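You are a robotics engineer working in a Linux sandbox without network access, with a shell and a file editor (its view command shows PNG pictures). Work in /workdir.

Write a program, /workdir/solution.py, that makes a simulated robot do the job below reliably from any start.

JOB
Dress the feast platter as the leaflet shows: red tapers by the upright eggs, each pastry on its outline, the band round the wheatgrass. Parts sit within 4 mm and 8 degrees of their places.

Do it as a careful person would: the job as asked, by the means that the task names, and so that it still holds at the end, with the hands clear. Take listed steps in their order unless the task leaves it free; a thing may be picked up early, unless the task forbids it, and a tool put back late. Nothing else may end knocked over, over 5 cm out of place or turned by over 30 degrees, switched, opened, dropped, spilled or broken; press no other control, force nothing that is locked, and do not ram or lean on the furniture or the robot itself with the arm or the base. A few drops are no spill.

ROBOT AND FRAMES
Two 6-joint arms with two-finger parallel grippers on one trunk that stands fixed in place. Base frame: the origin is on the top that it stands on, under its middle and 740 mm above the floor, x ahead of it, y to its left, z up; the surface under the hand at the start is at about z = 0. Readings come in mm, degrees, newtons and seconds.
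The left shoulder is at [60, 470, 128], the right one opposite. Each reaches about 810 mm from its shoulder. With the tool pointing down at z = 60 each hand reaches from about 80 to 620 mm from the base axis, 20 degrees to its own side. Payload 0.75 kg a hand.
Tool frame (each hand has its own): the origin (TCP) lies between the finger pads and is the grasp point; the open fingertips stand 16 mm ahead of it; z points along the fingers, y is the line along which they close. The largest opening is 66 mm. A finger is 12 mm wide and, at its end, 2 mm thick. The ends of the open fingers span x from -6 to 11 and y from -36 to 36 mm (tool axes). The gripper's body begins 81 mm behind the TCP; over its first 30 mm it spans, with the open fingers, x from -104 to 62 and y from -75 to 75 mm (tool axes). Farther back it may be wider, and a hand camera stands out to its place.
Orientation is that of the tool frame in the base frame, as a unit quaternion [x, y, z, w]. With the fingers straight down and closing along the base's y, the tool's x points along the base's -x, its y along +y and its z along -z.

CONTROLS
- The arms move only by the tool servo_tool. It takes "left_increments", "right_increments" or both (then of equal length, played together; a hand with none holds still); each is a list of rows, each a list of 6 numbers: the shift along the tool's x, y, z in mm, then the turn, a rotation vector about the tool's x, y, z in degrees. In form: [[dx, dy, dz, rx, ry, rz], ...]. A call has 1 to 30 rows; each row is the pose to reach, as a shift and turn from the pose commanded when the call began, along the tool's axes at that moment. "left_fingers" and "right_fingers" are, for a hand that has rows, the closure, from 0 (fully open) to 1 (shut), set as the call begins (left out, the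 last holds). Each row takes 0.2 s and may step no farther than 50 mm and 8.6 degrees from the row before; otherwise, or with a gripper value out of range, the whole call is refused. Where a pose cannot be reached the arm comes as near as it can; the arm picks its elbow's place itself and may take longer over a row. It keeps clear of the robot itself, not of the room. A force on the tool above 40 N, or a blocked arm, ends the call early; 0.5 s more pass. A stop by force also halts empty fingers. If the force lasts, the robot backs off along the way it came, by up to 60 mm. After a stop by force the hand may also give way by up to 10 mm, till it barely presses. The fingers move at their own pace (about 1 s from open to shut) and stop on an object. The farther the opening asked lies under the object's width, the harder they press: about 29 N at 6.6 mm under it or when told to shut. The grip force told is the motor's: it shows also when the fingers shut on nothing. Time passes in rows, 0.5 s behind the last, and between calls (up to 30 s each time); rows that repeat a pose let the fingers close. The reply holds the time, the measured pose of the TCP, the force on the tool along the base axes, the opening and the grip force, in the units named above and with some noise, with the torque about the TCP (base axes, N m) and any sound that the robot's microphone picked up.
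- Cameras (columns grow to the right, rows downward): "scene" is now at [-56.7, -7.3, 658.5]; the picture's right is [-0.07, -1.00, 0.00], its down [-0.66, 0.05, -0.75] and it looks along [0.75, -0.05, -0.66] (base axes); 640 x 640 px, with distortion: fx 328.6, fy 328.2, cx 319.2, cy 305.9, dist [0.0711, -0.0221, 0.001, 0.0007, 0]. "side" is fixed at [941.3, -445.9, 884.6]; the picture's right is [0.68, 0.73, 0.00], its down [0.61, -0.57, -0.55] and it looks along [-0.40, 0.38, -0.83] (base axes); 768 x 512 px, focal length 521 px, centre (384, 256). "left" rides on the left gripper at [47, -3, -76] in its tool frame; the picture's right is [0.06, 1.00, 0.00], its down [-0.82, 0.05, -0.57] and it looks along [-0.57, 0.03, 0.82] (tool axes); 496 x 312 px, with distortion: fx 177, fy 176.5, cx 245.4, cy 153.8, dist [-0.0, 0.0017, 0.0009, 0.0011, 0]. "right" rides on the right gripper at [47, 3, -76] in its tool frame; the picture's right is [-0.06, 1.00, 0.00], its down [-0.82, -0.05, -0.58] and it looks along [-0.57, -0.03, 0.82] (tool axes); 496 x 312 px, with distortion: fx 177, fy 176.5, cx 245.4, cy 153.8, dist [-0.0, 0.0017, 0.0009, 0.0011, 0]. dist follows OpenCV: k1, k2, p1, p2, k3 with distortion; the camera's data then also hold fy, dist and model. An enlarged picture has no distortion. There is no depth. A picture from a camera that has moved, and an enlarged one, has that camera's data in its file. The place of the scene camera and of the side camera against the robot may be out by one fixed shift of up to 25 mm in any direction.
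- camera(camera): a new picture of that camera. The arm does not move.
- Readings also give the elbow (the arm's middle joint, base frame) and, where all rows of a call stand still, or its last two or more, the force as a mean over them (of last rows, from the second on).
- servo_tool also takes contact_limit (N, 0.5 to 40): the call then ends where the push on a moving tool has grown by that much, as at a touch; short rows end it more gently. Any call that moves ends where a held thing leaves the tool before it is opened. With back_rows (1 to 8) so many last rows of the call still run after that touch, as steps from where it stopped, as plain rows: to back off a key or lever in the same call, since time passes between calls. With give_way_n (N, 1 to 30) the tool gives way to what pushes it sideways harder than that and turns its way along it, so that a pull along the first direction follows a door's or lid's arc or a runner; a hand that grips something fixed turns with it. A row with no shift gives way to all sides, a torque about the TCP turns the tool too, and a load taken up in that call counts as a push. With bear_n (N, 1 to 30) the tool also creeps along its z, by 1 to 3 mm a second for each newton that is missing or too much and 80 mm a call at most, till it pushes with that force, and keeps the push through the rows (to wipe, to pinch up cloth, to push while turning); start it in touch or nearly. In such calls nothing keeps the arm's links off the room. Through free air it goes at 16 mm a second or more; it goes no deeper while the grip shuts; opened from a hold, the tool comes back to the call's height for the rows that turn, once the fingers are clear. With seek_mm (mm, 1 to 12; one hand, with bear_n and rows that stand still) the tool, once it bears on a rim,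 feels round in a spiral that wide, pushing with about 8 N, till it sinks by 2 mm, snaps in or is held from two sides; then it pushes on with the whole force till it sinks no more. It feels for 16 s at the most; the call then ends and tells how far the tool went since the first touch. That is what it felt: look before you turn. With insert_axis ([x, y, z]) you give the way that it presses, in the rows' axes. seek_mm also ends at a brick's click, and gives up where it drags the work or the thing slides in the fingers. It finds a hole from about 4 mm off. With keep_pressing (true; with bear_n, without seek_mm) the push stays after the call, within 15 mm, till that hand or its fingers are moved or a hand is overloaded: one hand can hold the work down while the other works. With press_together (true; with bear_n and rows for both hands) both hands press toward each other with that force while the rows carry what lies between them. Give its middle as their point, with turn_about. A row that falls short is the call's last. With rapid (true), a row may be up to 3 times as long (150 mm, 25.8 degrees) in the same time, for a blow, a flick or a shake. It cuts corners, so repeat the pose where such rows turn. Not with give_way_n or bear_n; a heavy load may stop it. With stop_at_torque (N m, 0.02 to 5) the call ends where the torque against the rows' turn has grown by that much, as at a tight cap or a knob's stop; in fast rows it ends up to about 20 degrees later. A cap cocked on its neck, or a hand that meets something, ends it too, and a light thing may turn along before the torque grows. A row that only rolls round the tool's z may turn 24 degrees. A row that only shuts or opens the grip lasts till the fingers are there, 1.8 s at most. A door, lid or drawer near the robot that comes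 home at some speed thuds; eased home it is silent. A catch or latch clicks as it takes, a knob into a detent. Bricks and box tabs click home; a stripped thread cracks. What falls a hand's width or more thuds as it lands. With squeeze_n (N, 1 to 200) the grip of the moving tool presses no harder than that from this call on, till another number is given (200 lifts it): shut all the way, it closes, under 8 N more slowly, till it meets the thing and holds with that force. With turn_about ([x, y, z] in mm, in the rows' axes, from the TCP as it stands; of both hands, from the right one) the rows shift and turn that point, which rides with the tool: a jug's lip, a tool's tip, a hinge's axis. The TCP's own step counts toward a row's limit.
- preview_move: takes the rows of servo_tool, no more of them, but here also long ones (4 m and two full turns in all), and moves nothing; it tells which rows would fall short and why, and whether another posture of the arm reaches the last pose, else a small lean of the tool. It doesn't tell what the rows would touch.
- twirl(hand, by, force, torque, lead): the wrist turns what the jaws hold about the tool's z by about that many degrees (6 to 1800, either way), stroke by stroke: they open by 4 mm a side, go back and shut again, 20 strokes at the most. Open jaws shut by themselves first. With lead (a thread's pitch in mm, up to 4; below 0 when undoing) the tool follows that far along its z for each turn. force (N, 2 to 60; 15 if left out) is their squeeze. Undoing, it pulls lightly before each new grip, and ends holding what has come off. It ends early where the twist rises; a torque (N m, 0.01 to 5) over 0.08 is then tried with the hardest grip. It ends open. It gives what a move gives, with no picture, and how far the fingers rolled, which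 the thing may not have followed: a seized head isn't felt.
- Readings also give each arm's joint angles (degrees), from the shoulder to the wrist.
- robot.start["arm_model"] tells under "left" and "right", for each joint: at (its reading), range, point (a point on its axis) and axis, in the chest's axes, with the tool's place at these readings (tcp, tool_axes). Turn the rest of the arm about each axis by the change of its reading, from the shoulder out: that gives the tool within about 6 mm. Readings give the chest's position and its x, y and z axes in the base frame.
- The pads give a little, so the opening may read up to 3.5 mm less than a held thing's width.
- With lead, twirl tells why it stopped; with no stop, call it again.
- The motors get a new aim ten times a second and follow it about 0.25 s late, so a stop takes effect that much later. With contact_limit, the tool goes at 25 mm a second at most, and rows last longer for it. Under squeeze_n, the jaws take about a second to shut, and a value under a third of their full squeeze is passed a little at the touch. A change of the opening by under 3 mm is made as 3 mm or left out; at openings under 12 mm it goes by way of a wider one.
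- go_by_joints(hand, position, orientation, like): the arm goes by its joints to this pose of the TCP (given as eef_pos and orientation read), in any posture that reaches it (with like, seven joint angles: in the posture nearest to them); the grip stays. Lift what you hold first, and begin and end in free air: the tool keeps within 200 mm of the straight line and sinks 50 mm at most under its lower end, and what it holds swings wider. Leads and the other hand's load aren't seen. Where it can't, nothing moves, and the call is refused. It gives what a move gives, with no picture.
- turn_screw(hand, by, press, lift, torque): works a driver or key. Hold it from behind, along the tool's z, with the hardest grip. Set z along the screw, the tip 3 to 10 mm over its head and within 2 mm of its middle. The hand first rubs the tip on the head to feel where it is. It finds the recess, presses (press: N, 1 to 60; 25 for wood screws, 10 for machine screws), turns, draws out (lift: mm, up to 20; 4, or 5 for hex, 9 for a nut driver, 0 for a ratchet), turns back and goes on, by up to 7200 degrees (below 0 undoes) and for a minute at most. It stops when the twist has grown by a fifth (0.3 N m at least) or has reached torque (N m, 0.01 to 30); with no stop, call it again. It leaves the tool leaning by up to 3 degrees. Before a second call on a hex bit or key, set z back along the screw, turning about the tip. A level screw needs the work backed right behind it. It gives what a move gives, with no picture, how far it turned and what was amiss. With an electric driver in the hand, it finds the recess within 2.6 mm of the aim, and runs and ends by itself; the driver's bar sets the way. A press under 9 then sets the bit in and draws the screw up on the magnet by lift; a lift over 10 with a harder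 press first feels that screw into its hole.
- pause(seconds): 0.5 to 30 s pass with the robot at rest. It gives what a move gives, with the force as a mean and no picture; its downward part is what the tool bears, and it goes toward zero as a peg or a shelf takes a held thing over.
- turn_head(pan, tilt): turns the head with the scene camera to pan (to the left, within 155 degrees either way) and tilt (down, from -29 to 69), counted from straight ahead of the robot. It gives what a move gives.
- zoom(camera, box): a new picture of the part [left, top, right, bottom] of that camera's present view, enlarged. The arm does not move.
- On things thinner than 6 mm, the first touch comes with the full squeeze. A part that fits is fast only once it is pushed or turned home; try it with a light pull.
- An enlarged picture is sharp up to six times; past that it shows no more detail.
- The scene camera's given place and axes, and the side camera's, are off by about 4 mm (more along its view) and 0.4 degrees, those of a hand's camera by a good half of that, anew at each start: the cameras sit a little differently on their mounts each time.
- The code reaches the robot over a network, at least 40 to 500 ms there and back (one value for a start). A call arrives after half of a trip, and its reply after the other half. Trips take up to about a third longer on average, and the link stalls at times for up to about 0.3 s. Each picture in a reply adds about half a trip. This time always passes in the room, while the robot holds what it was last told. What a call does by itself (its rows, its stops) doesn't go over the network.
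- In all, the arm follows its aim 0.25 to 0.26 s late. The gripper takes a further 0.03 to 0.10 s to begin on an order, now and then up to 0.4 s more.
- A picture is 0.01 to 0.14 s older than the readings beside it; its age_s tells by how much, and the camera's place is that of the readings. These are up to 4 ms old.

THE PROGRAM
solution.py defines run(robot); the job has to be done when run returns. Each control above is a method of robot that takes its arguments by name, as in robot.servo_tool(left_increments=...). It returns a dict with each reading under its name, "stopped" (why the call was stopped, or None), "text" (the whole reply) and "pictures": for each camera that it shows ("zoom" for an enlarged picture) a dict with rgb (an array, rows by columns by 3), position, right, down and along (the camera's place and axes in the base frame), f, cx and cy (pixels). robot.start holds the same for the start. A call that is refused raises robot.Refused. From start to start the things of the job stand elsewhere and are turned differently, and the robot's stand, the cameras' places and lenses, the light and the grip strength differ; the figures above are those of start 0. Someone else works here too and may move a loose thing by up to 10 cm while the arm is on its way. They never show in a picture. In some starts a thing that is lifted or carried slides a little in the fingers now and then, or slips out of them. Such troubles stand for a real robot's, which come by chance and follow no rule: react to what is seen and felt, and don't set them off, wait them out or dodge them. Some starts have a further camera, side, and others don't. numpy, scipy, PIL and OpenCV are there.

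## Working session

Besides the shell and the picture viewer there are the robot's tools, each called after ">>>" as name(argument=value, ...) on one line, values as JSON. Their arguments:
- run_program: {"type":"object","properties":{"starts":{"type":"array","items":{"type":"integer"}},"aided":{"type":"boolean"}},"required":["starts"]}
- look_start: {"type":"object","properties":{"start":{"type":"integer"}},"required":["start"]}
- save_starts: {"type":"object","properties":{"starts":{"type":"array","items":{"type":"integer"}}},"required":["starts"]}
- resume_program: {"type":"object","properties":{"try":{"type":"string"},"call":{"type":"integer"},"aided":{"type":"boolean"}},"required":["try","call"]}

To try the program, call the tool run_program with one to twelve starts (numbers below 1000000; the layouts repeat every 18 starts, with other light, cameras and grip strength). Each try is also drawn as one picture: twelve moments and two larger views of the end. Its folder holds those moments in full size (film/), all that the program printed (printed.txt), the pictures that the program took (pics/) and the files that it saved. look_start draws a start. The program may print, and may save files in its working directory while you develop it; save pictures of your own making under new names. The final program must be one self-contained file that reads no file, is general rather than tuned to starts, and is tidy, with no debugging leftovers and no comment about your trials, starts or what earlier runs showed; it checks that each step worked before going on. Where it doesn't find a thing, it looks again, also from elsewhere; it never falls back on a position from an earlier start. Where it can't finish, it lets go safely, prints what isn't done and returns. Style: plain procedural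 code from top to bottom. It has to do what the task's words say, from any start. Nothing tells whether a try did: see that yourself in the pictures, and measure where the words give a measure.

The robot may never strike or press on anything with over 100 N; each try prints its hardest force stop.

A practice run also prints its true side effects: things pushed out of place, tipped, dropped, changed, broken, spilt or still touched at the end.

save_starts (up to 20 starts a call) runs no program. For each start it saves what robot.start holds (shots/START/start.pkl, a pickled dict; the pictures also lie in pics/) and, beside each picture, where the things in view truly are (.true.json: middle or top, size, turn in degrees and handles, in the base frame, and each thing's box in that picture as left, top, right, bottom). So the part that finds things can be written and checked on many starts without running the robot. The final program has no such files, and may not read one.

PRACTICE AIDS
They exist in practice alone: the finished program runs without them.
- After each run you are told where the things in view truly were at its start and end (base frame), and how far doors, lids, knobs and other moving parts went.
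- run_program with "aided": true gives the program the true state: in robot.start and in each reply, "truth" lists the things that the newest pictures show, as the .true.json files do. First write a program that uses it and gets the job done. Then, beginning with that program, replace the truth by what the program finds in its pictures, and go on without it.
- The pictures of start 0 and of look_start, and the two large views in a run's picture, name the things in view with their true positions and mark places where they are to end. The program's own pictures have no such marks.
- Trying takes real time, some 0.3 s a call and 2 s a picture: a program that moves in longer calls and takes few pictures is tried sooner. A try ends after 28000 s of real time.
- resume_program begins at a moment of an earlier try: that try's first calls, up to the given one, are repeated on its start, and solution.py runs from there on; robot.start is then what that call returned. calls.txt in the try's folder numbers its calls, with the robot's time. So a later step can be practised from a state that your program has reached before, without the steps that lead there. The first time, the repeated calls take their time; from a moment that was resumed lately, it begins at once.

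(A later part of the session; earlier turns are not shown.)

```bash
cd /workdir; wc src/*.py
```

```text
   292   1514  12246 src/p1_base.py
   203   1312  10415 src/p2_see.py
   255   1533  12787 src/p3a_models.py
   219   1522  12135 src/p3b_fit.py
   394   2695  20574 src/p3c_world.py
   132    941   7412 src/p3d_hunt.py
   168   1211   8581 src/p4_move.py
    83    458   4074 src/p5_calib.py
   288   2188  15953 src/p6_plan.py
   425   2311  19134 src/p7_act.py
  2459  15685 123311 total
```

```bash
cd /workdir && cat dev/slips.py; python3 dev/slips.py 035 2>&1 | tail -40
```

```text
import sys,re,glob
for f in sorted(sum([glob.glob('/workdir/runs/%s_start*/log.txt'%r) for r in sys.argv[1:]],[])):
    kind=None; out=[]; stage=''
    for l in open(f):
        m=re.search(r' plan (\w+( taper)?)',l)
        if m: kind=m.group(1); stage='carry' if 'open None' in l else 'take'
        if 'stroke' in l or 'survey' in l: stage=''
        if 'lower' in l: stage='lower'
        if 'SLID' in l: out.append('slid:'+kind[:3])
        if 'Trouble' in l and stage and ('left the tool' in l or 'slipped' in l or 'not in the hand' in l or 'missed the' in l) and 'platter' not in l: out.append('%s@%s%s'%(kind[:3].upper(),stage,'(miss)' if 'missed' in l else ''))
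    print(f.split('/')[-2],' '.join(out))
035_start414 slid:egg
035_start415 slid:ban slid:egg
035_start416 slid:egg slid:she
035_start417 EGG@take EGG@take slid:pak slid:she
035_start419 slid:red EGG@carry
035_start421 slid:egg
035_start422 slid:pak
035_start423 slid:egg slid:pak
035_start425 EGG@carry EGG@carry
035_start426 
035_start427 PAK@take
035_start430 EGG@carry slid:egg slid:egg slid:egg slid:egg slid:pak
```

```bash
cd /workdir && cat src/p4_move.py src/p7_act.py
```

```text
# ---------------------------------------------------------------- keeping clear

PAD = np.array([3.0, 0, 12])
FINGER = np.vstack([box(xs, ys, [z]) for z, xs, ys in (
    (16, (-2, 9), (0, 2.5)), (-20, (-15, 17), (3.3, 18.5)), (-50, (-27, 29), (6, 27.5)), (-81, (-24, 24), (6, 29)))])
BODY = [box((-38, 32), (-75, 75), (-104, -80)), box((-114, -38), (-23, 23), (-141, -91)),
        box((32, 62), (-14, 14), (-94, -71)), box((-42, 26), (-30, 30), (-225, -104))]
FINGER_FACES, BODY_FACES = faces(FINGER), [faces(part) for part in BODY]
FOREARM_FACES = faces(box((-42, 42), (-42, 42), (-35, 335)))
FINGER_EDGES = np.vstack([FINGER[:4] + (FINGER[4:8] - FINGER[:4]) * t for t in np.linspace(0, 1, 7)] + [FINGER[8:]])


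def distance_to(points, planes):
    """Distance from a convex body, below nought inside it."""
    return np.max(points @ planes[:, :3].T + planes[:, 3], -1)


def gripper_bodies(pose, gap):
    return ([FINGER_FACES @ inv(pose @ np.diag([1, side, 1, 1]) @ shift(y=gap / 2)) for side in (1, -1)]
            + [planes @ inv(pose) for planes in BODY_FACES])


def arm_bodies(camera):
    """Faces of the parts of the arms that may be in this camera's way."""
    if camera != "scene":
        return gripper_bodies(tool(camera), ARM[camera]["gap"])[:2]
    bodies = []
    for hand in HANDS:
        elbow = ARM[hand]["base"] @ links(hand, ARM[hand]["q"] + ARM[hand]["offsets"])[2]
        bodies += gripper_bodies(tool(hand), ARM[hand]["gap"]) + [FOREARM_FACES @ inv(elbow)]
    return bodies


def near(balls, points, reach):
    low, high = points.min(0) - reach, points.max(0) + reach
    return balls[np.all((balls[:, :3] + balls[:, 3:] > low) & (balls[:, :3] - balls[:, 3:] < high), 1)]


def hand_room(pose, opening, balls):
    """Least distance from the gripper to the balls, and its least height above the ground."""
    local = (balls[:, :3] - pose[:3, 3]) @ pose[:3, :3]
    close = (np.abs(local[:, 1]) < 100 + balls[:, 3]) & (np.abs(local[:, 0] + 25) < 115 + balls[:, 3])
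    local, radius = local[close], balls[close, 3]
    low = local[:, 2] > -105 - radius
    folded = np.c_[local[low, 0], np.abs(local[low, 1]) - opening / 2, local[low, 2]]
    room = np.min(distance_to(folded, FINGER_FACES) - radius[low], initial=25)
    high = local[:, 2] < -45 + radius
    for planes in BODY_FACES:
        room = np.min(distance_to(local[high], planes) - radius[high] - 2, initial=room)
    edge = FINGER_EDGES + [0, opening / 2, 0]
    points = apply(pose, np.vstack([edge, edge * [1, -1, 1], *BODY]))
    return room, np.min(points[:, 2] - ground(points, 3))


def arm_room(hand, q, balls):
    """Least distance from the upper arm, elbow and forearm to the balls."""
    parts = [ARM[hand]["base"] @ link for link in links(hand, q + ARM[hand]["offsets"])]
    spine = np.vstack([apply(parts[1], [[0, 0, z] for z in (180, 240, 300)]),
                       apply(parts[2], [[0, 0, z] for z in range(0, 301, 30)])])
    balls = near(balls, spine, 70)
    return np.min(norm(spine[:, None] - balls[:, :3], axis=-1) - balls[:, 3] - 45, initial=25)


def load_room(pose, load, balls):
    """Least distance from a carried thing, given as balls in the tool frame, to the balls and the ground."""
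    centres = apply(pose, load[:, :3])
    balls = near(balls, centres, 25 + load[:, 3].max())
    gaps = norm(centres[:, None] - balls[:, :3], axis=-1) - balls[:, 3] - load[:, 3:]
    return min(np.min(gaps, initial=25), np.min(centres[:, 2] - load[:, 3] - ground(centres, 8)))


def room_at(hand, q, opening, balls, load=None):
    pose = tool_at(hand, q)
    room = min(*hand_room(pose, opening, balls), arm_room(hand, q, balls) + 6)
    return room if load is None else min(room, load_room(pose, load, balls))


def within_reach(hand, pose):
    """The pose, drawn towards the shoulder as far as needed to keep the elbow bent."""
    for _ in range(60):
        q = joints_for(hand, pose)
        if min(q[2], q[2] + ARM[hand]["offsets"][2]) > JOINT_LOW[2] - 2:
            break
        wrist = pose[:3, 3] - HAND_LENGTH * pose[:3, 2] - SHOULDER[hand]
        pose = frame(-2 * unit(wrist * [1, 1, 0])) @ pose
    return pose


def lifted(hand, pose, height):
    return within_reach(hand, shift(z=max(0.0, height - pose[2, 3])) @ pose)


def swing(hand, start, end, height, pace, bow):
    """Postures of an eased move by the joints, the tool kept at or above the height and bowed to one side."""
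    a, b = joints_for(hand, start), joints_for(hand, end)
    steps = tool_at(hand, a + (b - a) * np.linspace(0, 1, 9)[:, None])
    steps = np.array([to_row(inv(p) @ q) for p, q in zip(steps, steps[1:])])
    count = 1 + int(11 * max(norm(steps[:, :3], axis=1).max() / pace, norm(steps[:, 3:], axis=1).max() / 7.5)
                    + 2 * abs(bow) / pace)
    shares, aside = np.arange(1, count + 1) / count, bow * unit(np.cross([0, 0, 1], end[:3, 3] - start[:3, 3]))
    path = []
    for share in shares - 0.06 * np.sin(2 * np.pi * shares):
        plain = a + (b - a) * share
        bowed = frame(aside * np.sin(np.pi * share ** 1.5)) @ tool_at(hand, plain)
        raised = joints_for(hand, lifted(hand, bowed, height))
        path.append(allowed(raised if np.abs(raised - plain).max() < 40 else plain))
    return path


def let_down(hand, path, opening, balls, load):
    """The path, sunk on gentle slopes between its ends to just over whatever lies under it."""
    poses, depths = tool_at(hand, np.array(path)), np.zeros(len(path))
    for k in range(1, len(path) - 1):
        while room_at(hand, joints_for(hand, shift(z=-depths[k] - 2) @ poses[k]), opening, balls, load) > 9:
            depths[k] += 2
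    heights, apart = poses[:, 2, 3], norm(poses[:, None, :2, 3] - poses[:, :2, 3], axis=-1)
    needed = np.max(heights - depths - 0.7 * np.maximum(apart - 14, 0), 1)
    lower = joints_for(hand, shift(z=np.minimum(needed - heights, 0)) @ poses)
    return list(lower) if np.all(allowed(lower) == lower) and np.abs(lower - path).max() < 15 else path


def route(hand, goal, opening, balls, load, fragile):
    """Up, across and down to the goal, no higher than needed; nothing where no way is clear.

    A load goes round things rather than over them, and a fragile one stays near the ground all the way.
    """
    start, (pace, worth_of_room) = tool(hand), (40, 12) if load is None else (30, 4)
    ends = min(room_at(hand, q, opening, balls, load) for q in (ARM[hand]["q"], joints_for(hand, goal)))
    ways = itertools.product(np.arange(min(start[2, 3], goal[2, 3]), 330, 12 if load is None else 5), (12, 7),
                             [0] if load is None else (0, -35, 35, -70, 70, -105, 105))
    for height, needed, bow in sorted(ways, key=lambda way: way[0] - worth_of_room * way[1] + abs(way[2]) / 9):
        above, over = lifted(hand, start, height), lifted(hand, goal, height)
        rise = line(hand, start, above, 20) if height > start[2, 3] + 1 else []
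        across = swing(hand, above, over, height, pace, bow)
        sink = line(hand, over, goal, 15) if height > goal[2, 3] + 1 else []
        corners = [ARM[hand]["q"], *rise][-1:] + across
        finer = [(a + b) / 2 for a, b in zip(corners, across)] + across
        if (np.abs(np.diff(corners, axis=0)).max() < (16 if bow else 90)
                and all(room_at(hand, q, opening, balls, load) > needed for q in finer)
                and all(room_at(hand, q, opening, balls, load) > min(ends - 2, 4) for q in rise + sink)):
            path = rise + rise[-1:] + across + across[-1:] * bool(sink) + sink
            return let_down(hand, [ARM[hand]["q"], *path], opening, balls, load)[1:] if fragile else path
    return None


def travel(robot, hand, goal, opening=None, must=True):
    """Take the hand, with what it holds, to the goal by a clear way."""
    arm = ARM[hand]
    options = {} if opening is None else {hand + "_fingers": closure(opening)}
    for _ in range(3):
        held = arm["held"]
        load = None if held is None else placed_balls(held["kind"], held["in_hand"])
        path = route(hand, goal, max(arm["gap"], opening or 0), obstacles(), load, held and held["kind"] == "egg")
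        if path is None:
            break
        stopped = drive(robot, {hand: path}, **options)
        if not stopped:
            return True
        if held is not None and (WORLD["slipped"] or not holding(hand)):
            raise Trouble(f"the {held['kind']} slipped out")
        anchor(robot, hand)
        if "blocked" in stopped:
            break
    if must:
        raise Trouble(f"the {hand} hand found no clear way")
    return False


# ---------------------------------------------------------------- taking and putting down

def holding(hand):
    return ARM[hand]["gap"] > KINDS[ARM[hand]["held"]["kind"]]["width"] - 8


def glide(robot, goals, pace=10, free=True):
    """Move one or both hands in a straight line."""
    stopped = drive(robot, {hand: line(hand, tool(hand), goal, pace) for hand, goal in goals.items()}, free)
    if stopped:
        raise Trouble(f"a move was stopped: {stopped}")


def forms_of(thing):
    """The kinds as which a thing may be taken."""
    sort = sort_of(thing["kind"])
    if sort not in PASTRIES or not thing.get("perched") or any(ARM[hand]["held"] is thing for hand in HANDS):
        return [thing["kind"]]
    return [kind for kind in PASTRIES if sort_of(kind) == sort and (kind in FALLEN or thing["pose"][2, 2] > UPRIGHT)]


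def planned(hand, thing, slots):
    """The next move with the thing: towards one of the slots or, with none given, to a free spot."""
    forms, held = forms_of(thing), ARM[hand]["held"] is thing
    spots = free_spots(hand, forms[0], obstacles(thing))
    ways = [(kind, [WORLD["platter"] @ slot for slot in slots] or spots) for kind in forms if kind in LOOSE]
    if forms[-1] in FALLEN:
        ways += [(kind, goals) for goals in tumbling_poses(thing, spots) for kind in forms if kind in FALLEN]
    if held:
        ways.append((thing["kind"], [shift(z=5) @ spot for spot in spots]))
    for kind, goals in ways:
        thing["kind"] = kind
        move = plan_move(hand, thing, goals)
        if move:
            return move
    thing["kind"] = forms[0]
    move = not held and plan_twist(hand, thing)
    if not move:
        raise Trouble(f"no way was found to move the {thing['kind']}")
    return move


def check_held(robot, hand, measure=True):
    """Whether the thing is held as it was; trouble where it is gone."""
    thing = ARM[hand]["held"]
    thing["pose"] = tool(hand) @ thing["in_hand"]
    if not holding(hand):
        raise Trouble(f"the {thing['kind']} is not in the hand")
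    return thing["kind"] in FALLEN or not has_slid(robot, hand, measure)


def descend(robot, hand, pose, rise):
    """Bring the empty hand down to the pose from that far above it."""
    for height, tolerance in ((max(22, rise - 55), 1.5), (0, 1.0)):
        glide(robot, {hand: shift(z=height) @ pose})
        if norm(settle(robot, hand, shift(z=height) @ pose, PAD, tolerance, 1.3 * tolerance)) > 4.5:
            raise Trouble(f"the {hand} hand did not get to its place")


def twist(robot, hand, thing, move):
    """Turn a pastry without lifting it; the next look tells how it lies then."""
    descend(robot, hand, move["take"], 35)
    forget(thing)
    fingers(robot, {hand: 0}, 3, rows=8)
    steps = zip(move["path"], move["path"][1:])
    drive(robot, {hand: [q for start, end in steps for q in line(hand, start, end, 4, 4)]}, free=False)
    fingers(robot, {hand: move["opening"]}, rows=7)
    glide(robot, {hand: within_reach(hand, shift(z=35) @ tool(hand))}, free=False)
    anchor(robot, hand)


def take(robot, hand, thing, move):
    """Grip the thing from above it and lift it."""
    kind, way = thing["kind"], HANDLING[thing["kind"]]
    descend(robot, hand, move["take"], way["rise"])
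    fingers(robot, {hand: 0}, way["squeeze"], rows=8)
    off_centre = apply(inv(tool(hand)) @ move["take"], PAD)[1]
    thing["in_hand"] = shift(y=-off_centre) @ inv(tool(hand)) @ thing["pose"]
    ARM[hand]["held"], WORLD["slipped"] = thing, False
    if not holding(hand):
        raise Trouble(f"the fingers missed the {kind}")
    glide(robot, {hand: shift(z=way["carry"]) @ move["take"]}, 8)
    check_held(robot, hand)


def lower(robot, hand, goal, height, expected):
    """Bring the held thing to a height over the goal; returns whether it got there unmoved in the fingers."""
    thing = ARM[hand]["held"]
    sideways, tries = (1.3, 6) if height > 5 else (2.0, 3)
    target = shift(z=height) @ twin(thing["kind"], goal, thing["pose"]) @ inv(thing["in_hand"])
    change = to_row(inv(shift(z=height) @ expected) @ target)
    if norm(change[:3]) > 9 or norm(change[3:]) > 9 or joint_margin(hand, joints_for(hand, target)) < -4:
        return False
    glide(robot, {hand: target}, 7)
    off = settle(robot, hand, target, thing["in_hand"][:3, 3], 0.6 * sideways, 1.6, tries)
    return check_held(robot, hand, False) and norm(off[:2]) < sideways and -3 < off[2] < (4.5 if height < 5 else 3)


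def put(robot, hand, slots):
    """Put the held thing in one of the slots, or on a free spot from where it can be taken better."""
    thing = ARM[hand]["held"]
    way = HANDLING[thing["kind"]]
    for _ in range(4):
        move, before = planned(hand, thing, slots), WORLD["platter"]
        travel(robot, hand, shift(z=way["carry"]) @ move["put"])
        find_platter(robot)
        goal = WORLD["platter"] @ inv(before) @ move["goal"] if on_platter(move["goal"]) else move["goal"]
        check_held(robot, hand)
        if all(lower(robot, hand, goal, height, move["put"]) for height in way["stops"]):
            break
    else:
        raise Trouble(f"the {thing['kind']} could not be lined up")
    fingers(robot, {hand: max(move["release"], ARM[hand]["gap"] + 6)})
    thing["pose"], thing["perched"], ARM[hand]["held"] = resting(thing["kind"], thing["pose"]), False, None
    if thing["kind"] in FALLEN:
        forget(thing)
        glide(robot, {hand: within_reach(hand, tool(hand) @ shift(z=-35))}, 5)
    glide(robot, {hand: within_reach(hand, shift(z=way["rise"]) @ tool(hand))})


# ---------------------------------------------------------------- turning the platter

RIM_OPENING, RIM_BACK = 16, shift(z=-28)
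RIM_WAYS = list(itertools.product(range(0, 360, 8), (0, 7, 14), (-90, 90)))
RIM_GRIPS = np.array([turn("z", angle) @ shift(165.3, 0, 8) @ turn("y", lean) @ grip((0, 0, 0), yaw)
                      for angle, lean, yaw in RIM_WAYS])


def rim_holds(hand, poses):
    """Where this hand can pinch the rim and follow it through the platter's poses: cost, bearing and grip."""
    things = [thing for thing in scenery() if thing["kind"] != "platter"]
    scenes = [np.vstack([placed_balls(thing["kind"], pose @ inv(poses[0]) @ thing["pose"] if on_platter(thing["pose"])
                                      else thing["pose"]) for thing in things]) for pose in poses]
    tools = poses[:, None] @ RIM_GRIPS
    q = joints_for(hand, tools)
    margin = np.minimum(joint_margin(hand, q), joint_margin(hand, joints_for(hand, tools @ RIM_BACK)))
    holds, whims = [], whim(len(RIM_GRIPS)) / 2
    for k in np.nonzero((margin.min(0) > 1) & (np.abs(np.diff(q, axis=0)).max((0, 2)) < 40))[0]:
        room, height = np.min([hand_room(pose, RIM_OPENING, balls) for pose, balls in zip(tools[:, k], scenes)], 0)
        if room > 4 and height > 2 and min(arm_room(hand, *step) for step in zip(q[:, k], scenes)) > 8:
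            cost = ramp(room, 12, 4) + ramp(margin[:, k].min(), 10, 0) + RIM_WAYS[k][1] / 20 + whims[k]
            holds.append((cost, RIM_WAYS[k][0], RIM_GRIPS[k]))
    return holds


def turned(angle, shares):
    """The platter's poses as it is turned and, where the way is free, eased back towards its own spot."""
    way = WORLD["home"][:3, 3] - WORLD["platter"][:3, 3]
    way *= min(1, 30 / max(norm(way), 1))
    for thing in WORLD["things"]:
        balls = placed_balls(thing["kind"], thing["pose"])
        if not on_platter(thing["pose"]) and np.min(
                norm((balls[:, :3] - WORLD["platter"][:3, 3] - way)[:, :2], axis=1) - balls[:, 3]) < 172:
            way *= 0
    return frame(np.outer(shares, way)) @ WORLD["platter"] @ turn("z", angle * shares)


def plan_stroke(angle):
    """The first of as few equal strokes as will turn the platter by the angle, and each hand's grip for it."""
    for count in range(1 + int(abs(angle) // 95), 12):
        poses = turned(angle / count, np.linspace(0, 1, 9))
        pairs = [(left[0] + right[0] + ramp((right[1] - left[1]) % 360, 140, 95), left[2], right[2])
                 for left, right in itertools.product(*[rim_holds(hand, poses) for hand in HANDS])
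                 if 95 < (right[1] - left[1]) % 360 < 220]
        if pairs:
            return angle / count, dict(zip(HANDS, min(pairs, key=lambda pair: pair[0])[1:]))
    raise Trouble("the platter's rim cannot be held")


def stroke(robot, angle, grips):
    """Pinch the rim with both hands, turn the platter about its middle and let go."""
    before = WORLD["platter"]
    for hand in HANDS if angle > 0 else HANDS[::-1]:
        travel(robot, hand, before @ grips[hand] @ RIM_BACK, RIM_OPENING)
    find_platter(robot)
    start = WORLD["platter"]
    if norm(to_row(inv(before) @ start)) > 4:
        return 0.0
    glide(robot, {hand: start @ grips[hand] for hand in HANDS}, 7)
    if max(norm(settle(robot, hand, start @ grips[hand], PAD, 1.2, 1.5)) for hand in HANDS) > 5:
        raise Trouble("a hand did not get to the platter's rim")
    fingers(robot, dict.fromkeys(HANDS, 0), 15)
    if not all(3 < ARM[hand]["gap"] < 11 for hand in HANDS):
        raise Trouble("a hand missed the platter's rim")
    shares = np.linspace(0, 1, 5 + int(abs(angle) / 3))[1:]
    poses = turned(angle, shares - 0.12 * np.sin(2 * np.pi * shares))
    stopped = drive(robot, {hand: list(joints_for(hand, poses @ grips[hand])) for hand in HANDS}, free=False)
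    now, then = (np.array([apply(hold(hand), PAD) for hand in HANDS]) for hold in (tool, grips.get))
    pose = turn("z", heading(now[1] - now[0]) - heading(then[1] - then[0]))
    move_platter(shift(*(now.mean(0) - apply(pose, then.mean(0)))[:2], FLOOR) @ pose)
    fingers(robot, dict.fromkeys(HANDS, RIM_OPENING))
    glide(robot, {hand: tool(hand) @ RIM_BACK for hand in HANDS}, free=not stopped)
    for hand in HANDS if stopped else ():
        anchor(robot, hand)
    find_platter(robot)
    gained = wrap(heading(WORLD["platter"][:3, 0]) - heading(start[:3, 0]))
    if stopped and gained / angle < 0.3:
        raise Trouble(f"turning the platter was stopped: {stopped}")
    return gained


def turn_platter(robot, angle):
    for _ in range(7):
        if abs(angle) < 6:
            return
        angle -= stroke(robot, *plan_stroke(angle))
    raise Trouble("the platter did not turn")


# ---------------------------------------------------------------- the job

EASY = 2.6


def slot_costs(hand, slots, angle):
    """How awkward each slot would be with the platter turned by the angle; those on the hand's side are handier."""
    now = WORLD["platter"]
    move_platter(now @ turn("z", angle))
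    balls = obstacles(*[thing for thing in WORLD["things"] if on_platter(thing["pose"]) and not in_place(thing)])
    costs = np.array([ease(hand, kind, WORLD["platter"] @ slot, balls)
                      + EASY * ramp(SIDE[hand] * WORLD["platter"][1, :3] @ slot[:3, 3] + norm(slot[:2, 3]), 75, 105)
                      for kind, slot in slots])
    move_platter(now)
    return costs


def best_turn(hand, slots):
    """The turn that brings the most slots within easy reach for the fewest strokes."""
    def gain(angle):
        costs = slot_costs(hand, slots, angle)
        handy = costs[costs < EASY]
        return np.sum(EASY + 2 - handy) / (1 + abs(angle) / 120) - min(costs.min(), 99) / 100
    return max((angle for angle in range(-170, 181, 10) if abs(angle) > 15), key=gain)


def clear_platter(robot, thing):
    """Take a thing that lies astray on the platter to its place or off the platter, turning it within reach."""
    kind, hand = thing["kind"], KINDS[thing["kind"]]["hand"]
    lying = [(form, inv(WORLD["platter"]) @ thing["pose"]) for form in forms_of(thing)]
    if not bring_round(robot, hand, lying, 3):
        slots = open_slots([kind] if kind in next_step() else [])
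        handy = [slot for (_, slot), cost in zip(slots, slot_costs(hand, slots, 0)) if cost < EASY]
        transfer(robot, hand, thing, handy)


def bring_round(robot, hand, slots, allowance=0):
    """Turn the platter if none of the slots is handy and one can be made so; returns whether it was turned."""
    now = slot_costs(hand, slots, 0).min()
    angle = best_turn(hand, slots) if now > EASY + allowance else 0
    if angle and slot_costs(hand, slots, angle).min() < now - 0.5:
        turn_platter(robot, angle)
        return True
    return False


def transfer(robot, hand, thing, slots):
    """Look at the thing from close by and, unless it proves to be in place, make the next move with it."""
    above = shift(z=HANDLING[thing["kind"]]["rise"])
    move = planned(hand, thing, slots)
    travel(robot, hand, above @ move["take"], move["opening"])
    inspect(robot, hand, thing)
    if in_place(thing):
        return
    move, thing["seated"] = planned(hand, thing, slots), False
    travel(robot, hand, above @ move["take"], move["opening"])
    if "put" in move:
        take(robot, hand, thing, move)
        put(robot, hand, slots)
    else:
        twist(robot, hand, thing, move)


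def choices_of(kinds):
    """The things that could fill an open slot, each with either hand, easiest first."""
    things = [thing for thing in WORLD["things"] if sort_of(thing["kind"]) in kinds and not in_place(thing)]
    choices = [(min(ease(hand, thing["kind"], thing["pose"], obstacles(thing)), 12) + 3 * thing.get("tries", 0)
                + 20 * (hand != KINDS[kinds[0]]["hand"]) + 30 * (thing["pose"][1, 3] * SIDE[hand] > 120)
                + 4 * (thing["kind"] in FALLEN) + norm((thing["pose"] - WORLD["platter"])[:2, 3]) / 80, hand, thing)
               for thing in things if open_slots([sort_of(thing["kind"])]) for hand in HANDS]
    return [choice[1:] for choice in sorted(choices, key=lambda choice: choice[0])]


def advance(robot, kinds):
    """Put one more thing of these kinds in its place, or turn the platter so that one can be."""
    astray = [thing for thing in WORLD["things"] if on_platter(thing["pose"]) and not in_place(thing)]
    if astray and WORLD["doubt"] < 4:
        clear_platter(robot, astray[0])
        return
    wanted = open_slots(kinds)[0][0]
    if not choices_of(kinds) and WORLD["doubt"] > 1.5:
        WORLD["mirages"] = [mirage for mirage in WORLD["mirages"] if sort_of(mirage[0]) != wanted]
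        look_around(robot, wanted, WORLD["boards"][HANDS.index(KINDS[wanted]["hand"])][:3, 3], 8)
    choices = choices_of(kinds)
    if not choices:
        raise Trouble(f"the {wanted} was not found")
    hand, thing = choices[0]
    tries = thing.get("tries", 0)
    things = [other for its_hand, other in choices if its_hand == hand and other.get("tries", 0) <= tries]
    slots = [] if thing["kind"] in FALLEN else open_slots({other["kind"] for other in things})
    if slots:
        if bring_round(robot, hand, slots):
            return
        costs = slot_costs(hand, slots, 0)
        kind = slots[np.argmin(costs)][0]
        thing = next(other for other in things if other["kind"] == kind)
        slots = [slot for (its, slot), cost in zip(slots, costs) if its == kind and cost <= max(EASY, costs.min())]
    thing["tries"] = thing.get("tries", 0) + 1
    if thing["tries"] > 3:
        distrust(thing)
    transfer(robot, hand, thing, slots)
    thing["tries"] = 0


def park(robot):
    for hand in HANDS:
        if norm(tool(hand)[:3, 3] - PARK[hand][:3, 3]) > 40:
            travel(robot, hand, PARK[hand])


def attempt(robot, action, *arguments):
    """Do something that may fail; returns whether it worked."""
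    try:
        action(robot, *arguments)
        return True
    except (Trouble, robot.Refused) as trouble:
        print(f"Trouble: {trouble}")
        return False


def drop_low(robot, hand):
    """Let the held thing go from as low as it can be brought just here."""
    thing = ARM[hand]["held"]
    load, balls, pose = placed_balls(thing["kind"], thing["in_hand"]), obstacles(), tool(hand)
    while room_at(hand, joints_for(hand, shift(z=-2) @ pose), ARM[hand]["gap"], balls, load) > 1 and pose[2, 3] > 0:
        pose = shift(z=-2) @ pose
    glide(robot, {hand: pose})


def withdraw(robot, hand):
    """Open the hand, take it straight up from whatever may lie under it, and park it."""
    if norm(tool(hand)[:3, 3] - PARK[hand][:3, 3]) > 40:
        fingers(robot, {hand: min(66, ARM[hand]["gap"] + 10)})
        for height in (140, 230):
            glide(robot, {hand: lifted(hand, tool(hand), height)})
            if travel(robot, hand, PARK[hand], must=height > 140):
                break
    anchor(robot, hand)


def let_go(robot):
    """After trouble: set down what is held, open the hands and take them away."""
    for hand in HANDS:
        thing = ARM[hand]["held"]
        if thing is not None and not WORLD["slipped"]:
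            fingers(robot, {hand: 0})
            if holding(hand):
                attempt(robot, put, hand, [])
        if ARM[hand]["held"] is not None:
            if holding(hand):
                attempt(robot, drop_low, hand)
            thing["pose"], ARM[hand]["held"], WORLD["dropped"] = tool(hand) @ thing["in_hand"], None, True
            forget(thing)
        attempt(robot, withdraw, hand)


def prepare(robot):
    park(robot)
    for hand in HANDS:
        anchor(robot, hand)
    if "home" not in WORLD:
        level_world(robot)
        WORLD["home"] = WORLD["platter"]
    find_furniture(robot)
    for hand in HANDS:
        survey(robot, True)
        calibrate(robot, hand)


def off_home():
    return wrap(heading(WORLD["home"][:3, 0]) - heading(WORLD["platter"][:3, 0]))


def work(robot):
    """Look how things stand and do what comes next."""
    park(robot)
    if WORLD["doubt"] > 0:
        attempt(robot, find_furniture)
    if WORLD.pop("dropped", False):
        find_platter(robot)
        hunt(robot, *WORLD["lost"][-1])
    survey(robot, WORLD["doubt"] >= 1)
    while WORLD["lost"]:
        look_around(robot, *WORLD["lost"].pop(), 3)
    WORLD["step"] = next_step()
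    if WORLD["step"]:
        advance(robot, WORLD["step"])
    elif abs(off_home()) > 6:
        turn_platter(robot, off_home())
    else:
        WORLD["finished"] = True


def run(robot):
    take_stock(robot)
    if not any(attempt(robot, prepare) for _ in range(3)):
        let_go(robot)
        print("Not done: nothing was put on the platter.")
        return
    fewest = len(open_slots(LOOSE))
    for _ in range(90):
        worked = attempt(robot, work)
        if not worked:
            let_go(robot)
        WORLD["doubt"] = 0 if len(open_slots(LOOSE)) < fewest else WORLD["doubt"] + (0.3 if worked else 1)
        fewest = min(fewest, len(open_slots(LOOSE)))
        if WORLD["finished"] or (WORLD["doubt"] > PATIENCE and not WORLD["step"]):
            break
        if WORLD["doubt"] > PATIENCE:
            WORLD.update(abandoned=WORLD["abandoned"] + [WORLD["step"]], doubt=0)
    attempt(robot, park)
    undone = [f"{len(open_slots([kind]))} x {kind} not in place" for kind in LOOSE if open_slots([kind])]
    undone += ["the platter is not turned back"] * int(abs(off_home()) > 10)
    print("Not done: " + "; ".join(undone) + "." if undone else "The platter is dressed.")
```

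```bash
cd /workdir && cat dev/seg.sh; for s in 417 419 425 430; do echo == $s; grep -n "Trouble" runs/035_start$s/log.txt | cut -c1-200; done
```

```text
#!/bin/sh
# seg.sh RUN FROM TO : log lines between two call numbers
awk -v a=$2 -v b=$3 '$1+0>=a && $1+0<=b' /workdir/runs/$1/log.txt | sed -E 's/(survey missing [^|]*)\|.*(.{70})$/\1|..\2/; s/ +/ /g; s/; the commanded pose is now the measured one//' | cut -c1-${4:-190}
== 417
208: 380/144  673s PRINT Trouble: a move was stopped: stopped in row 3 (right hand): the held thing left the tool; the commanded pose is now the measured one
222: 410/158  731s PRINT Trouble: the egg is not in the hand
== 419
268: 455/183  925s PRINT Trouble: the egg slipped out
== 425
205: 353/139  581s PRINT Trouble: the egg slipped out
257: 458/179  763s PRINT Trouble: the right hand was stopped: stopped in row 2 (right hand): the held thing left the tool; the commanded pose is now the measured one
429: 745/290 1220s PRINT Trouble: the pakhlava is not as it seemed
== 430
134: 261/104  505s PRINT Trouble: turning the platter was stopped: stopped in row 4 (left hand): the held thing left the tool; the commanded pose is now the measured one
201: 385/148  754s PRINT Trouble: the egg slipped out
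```

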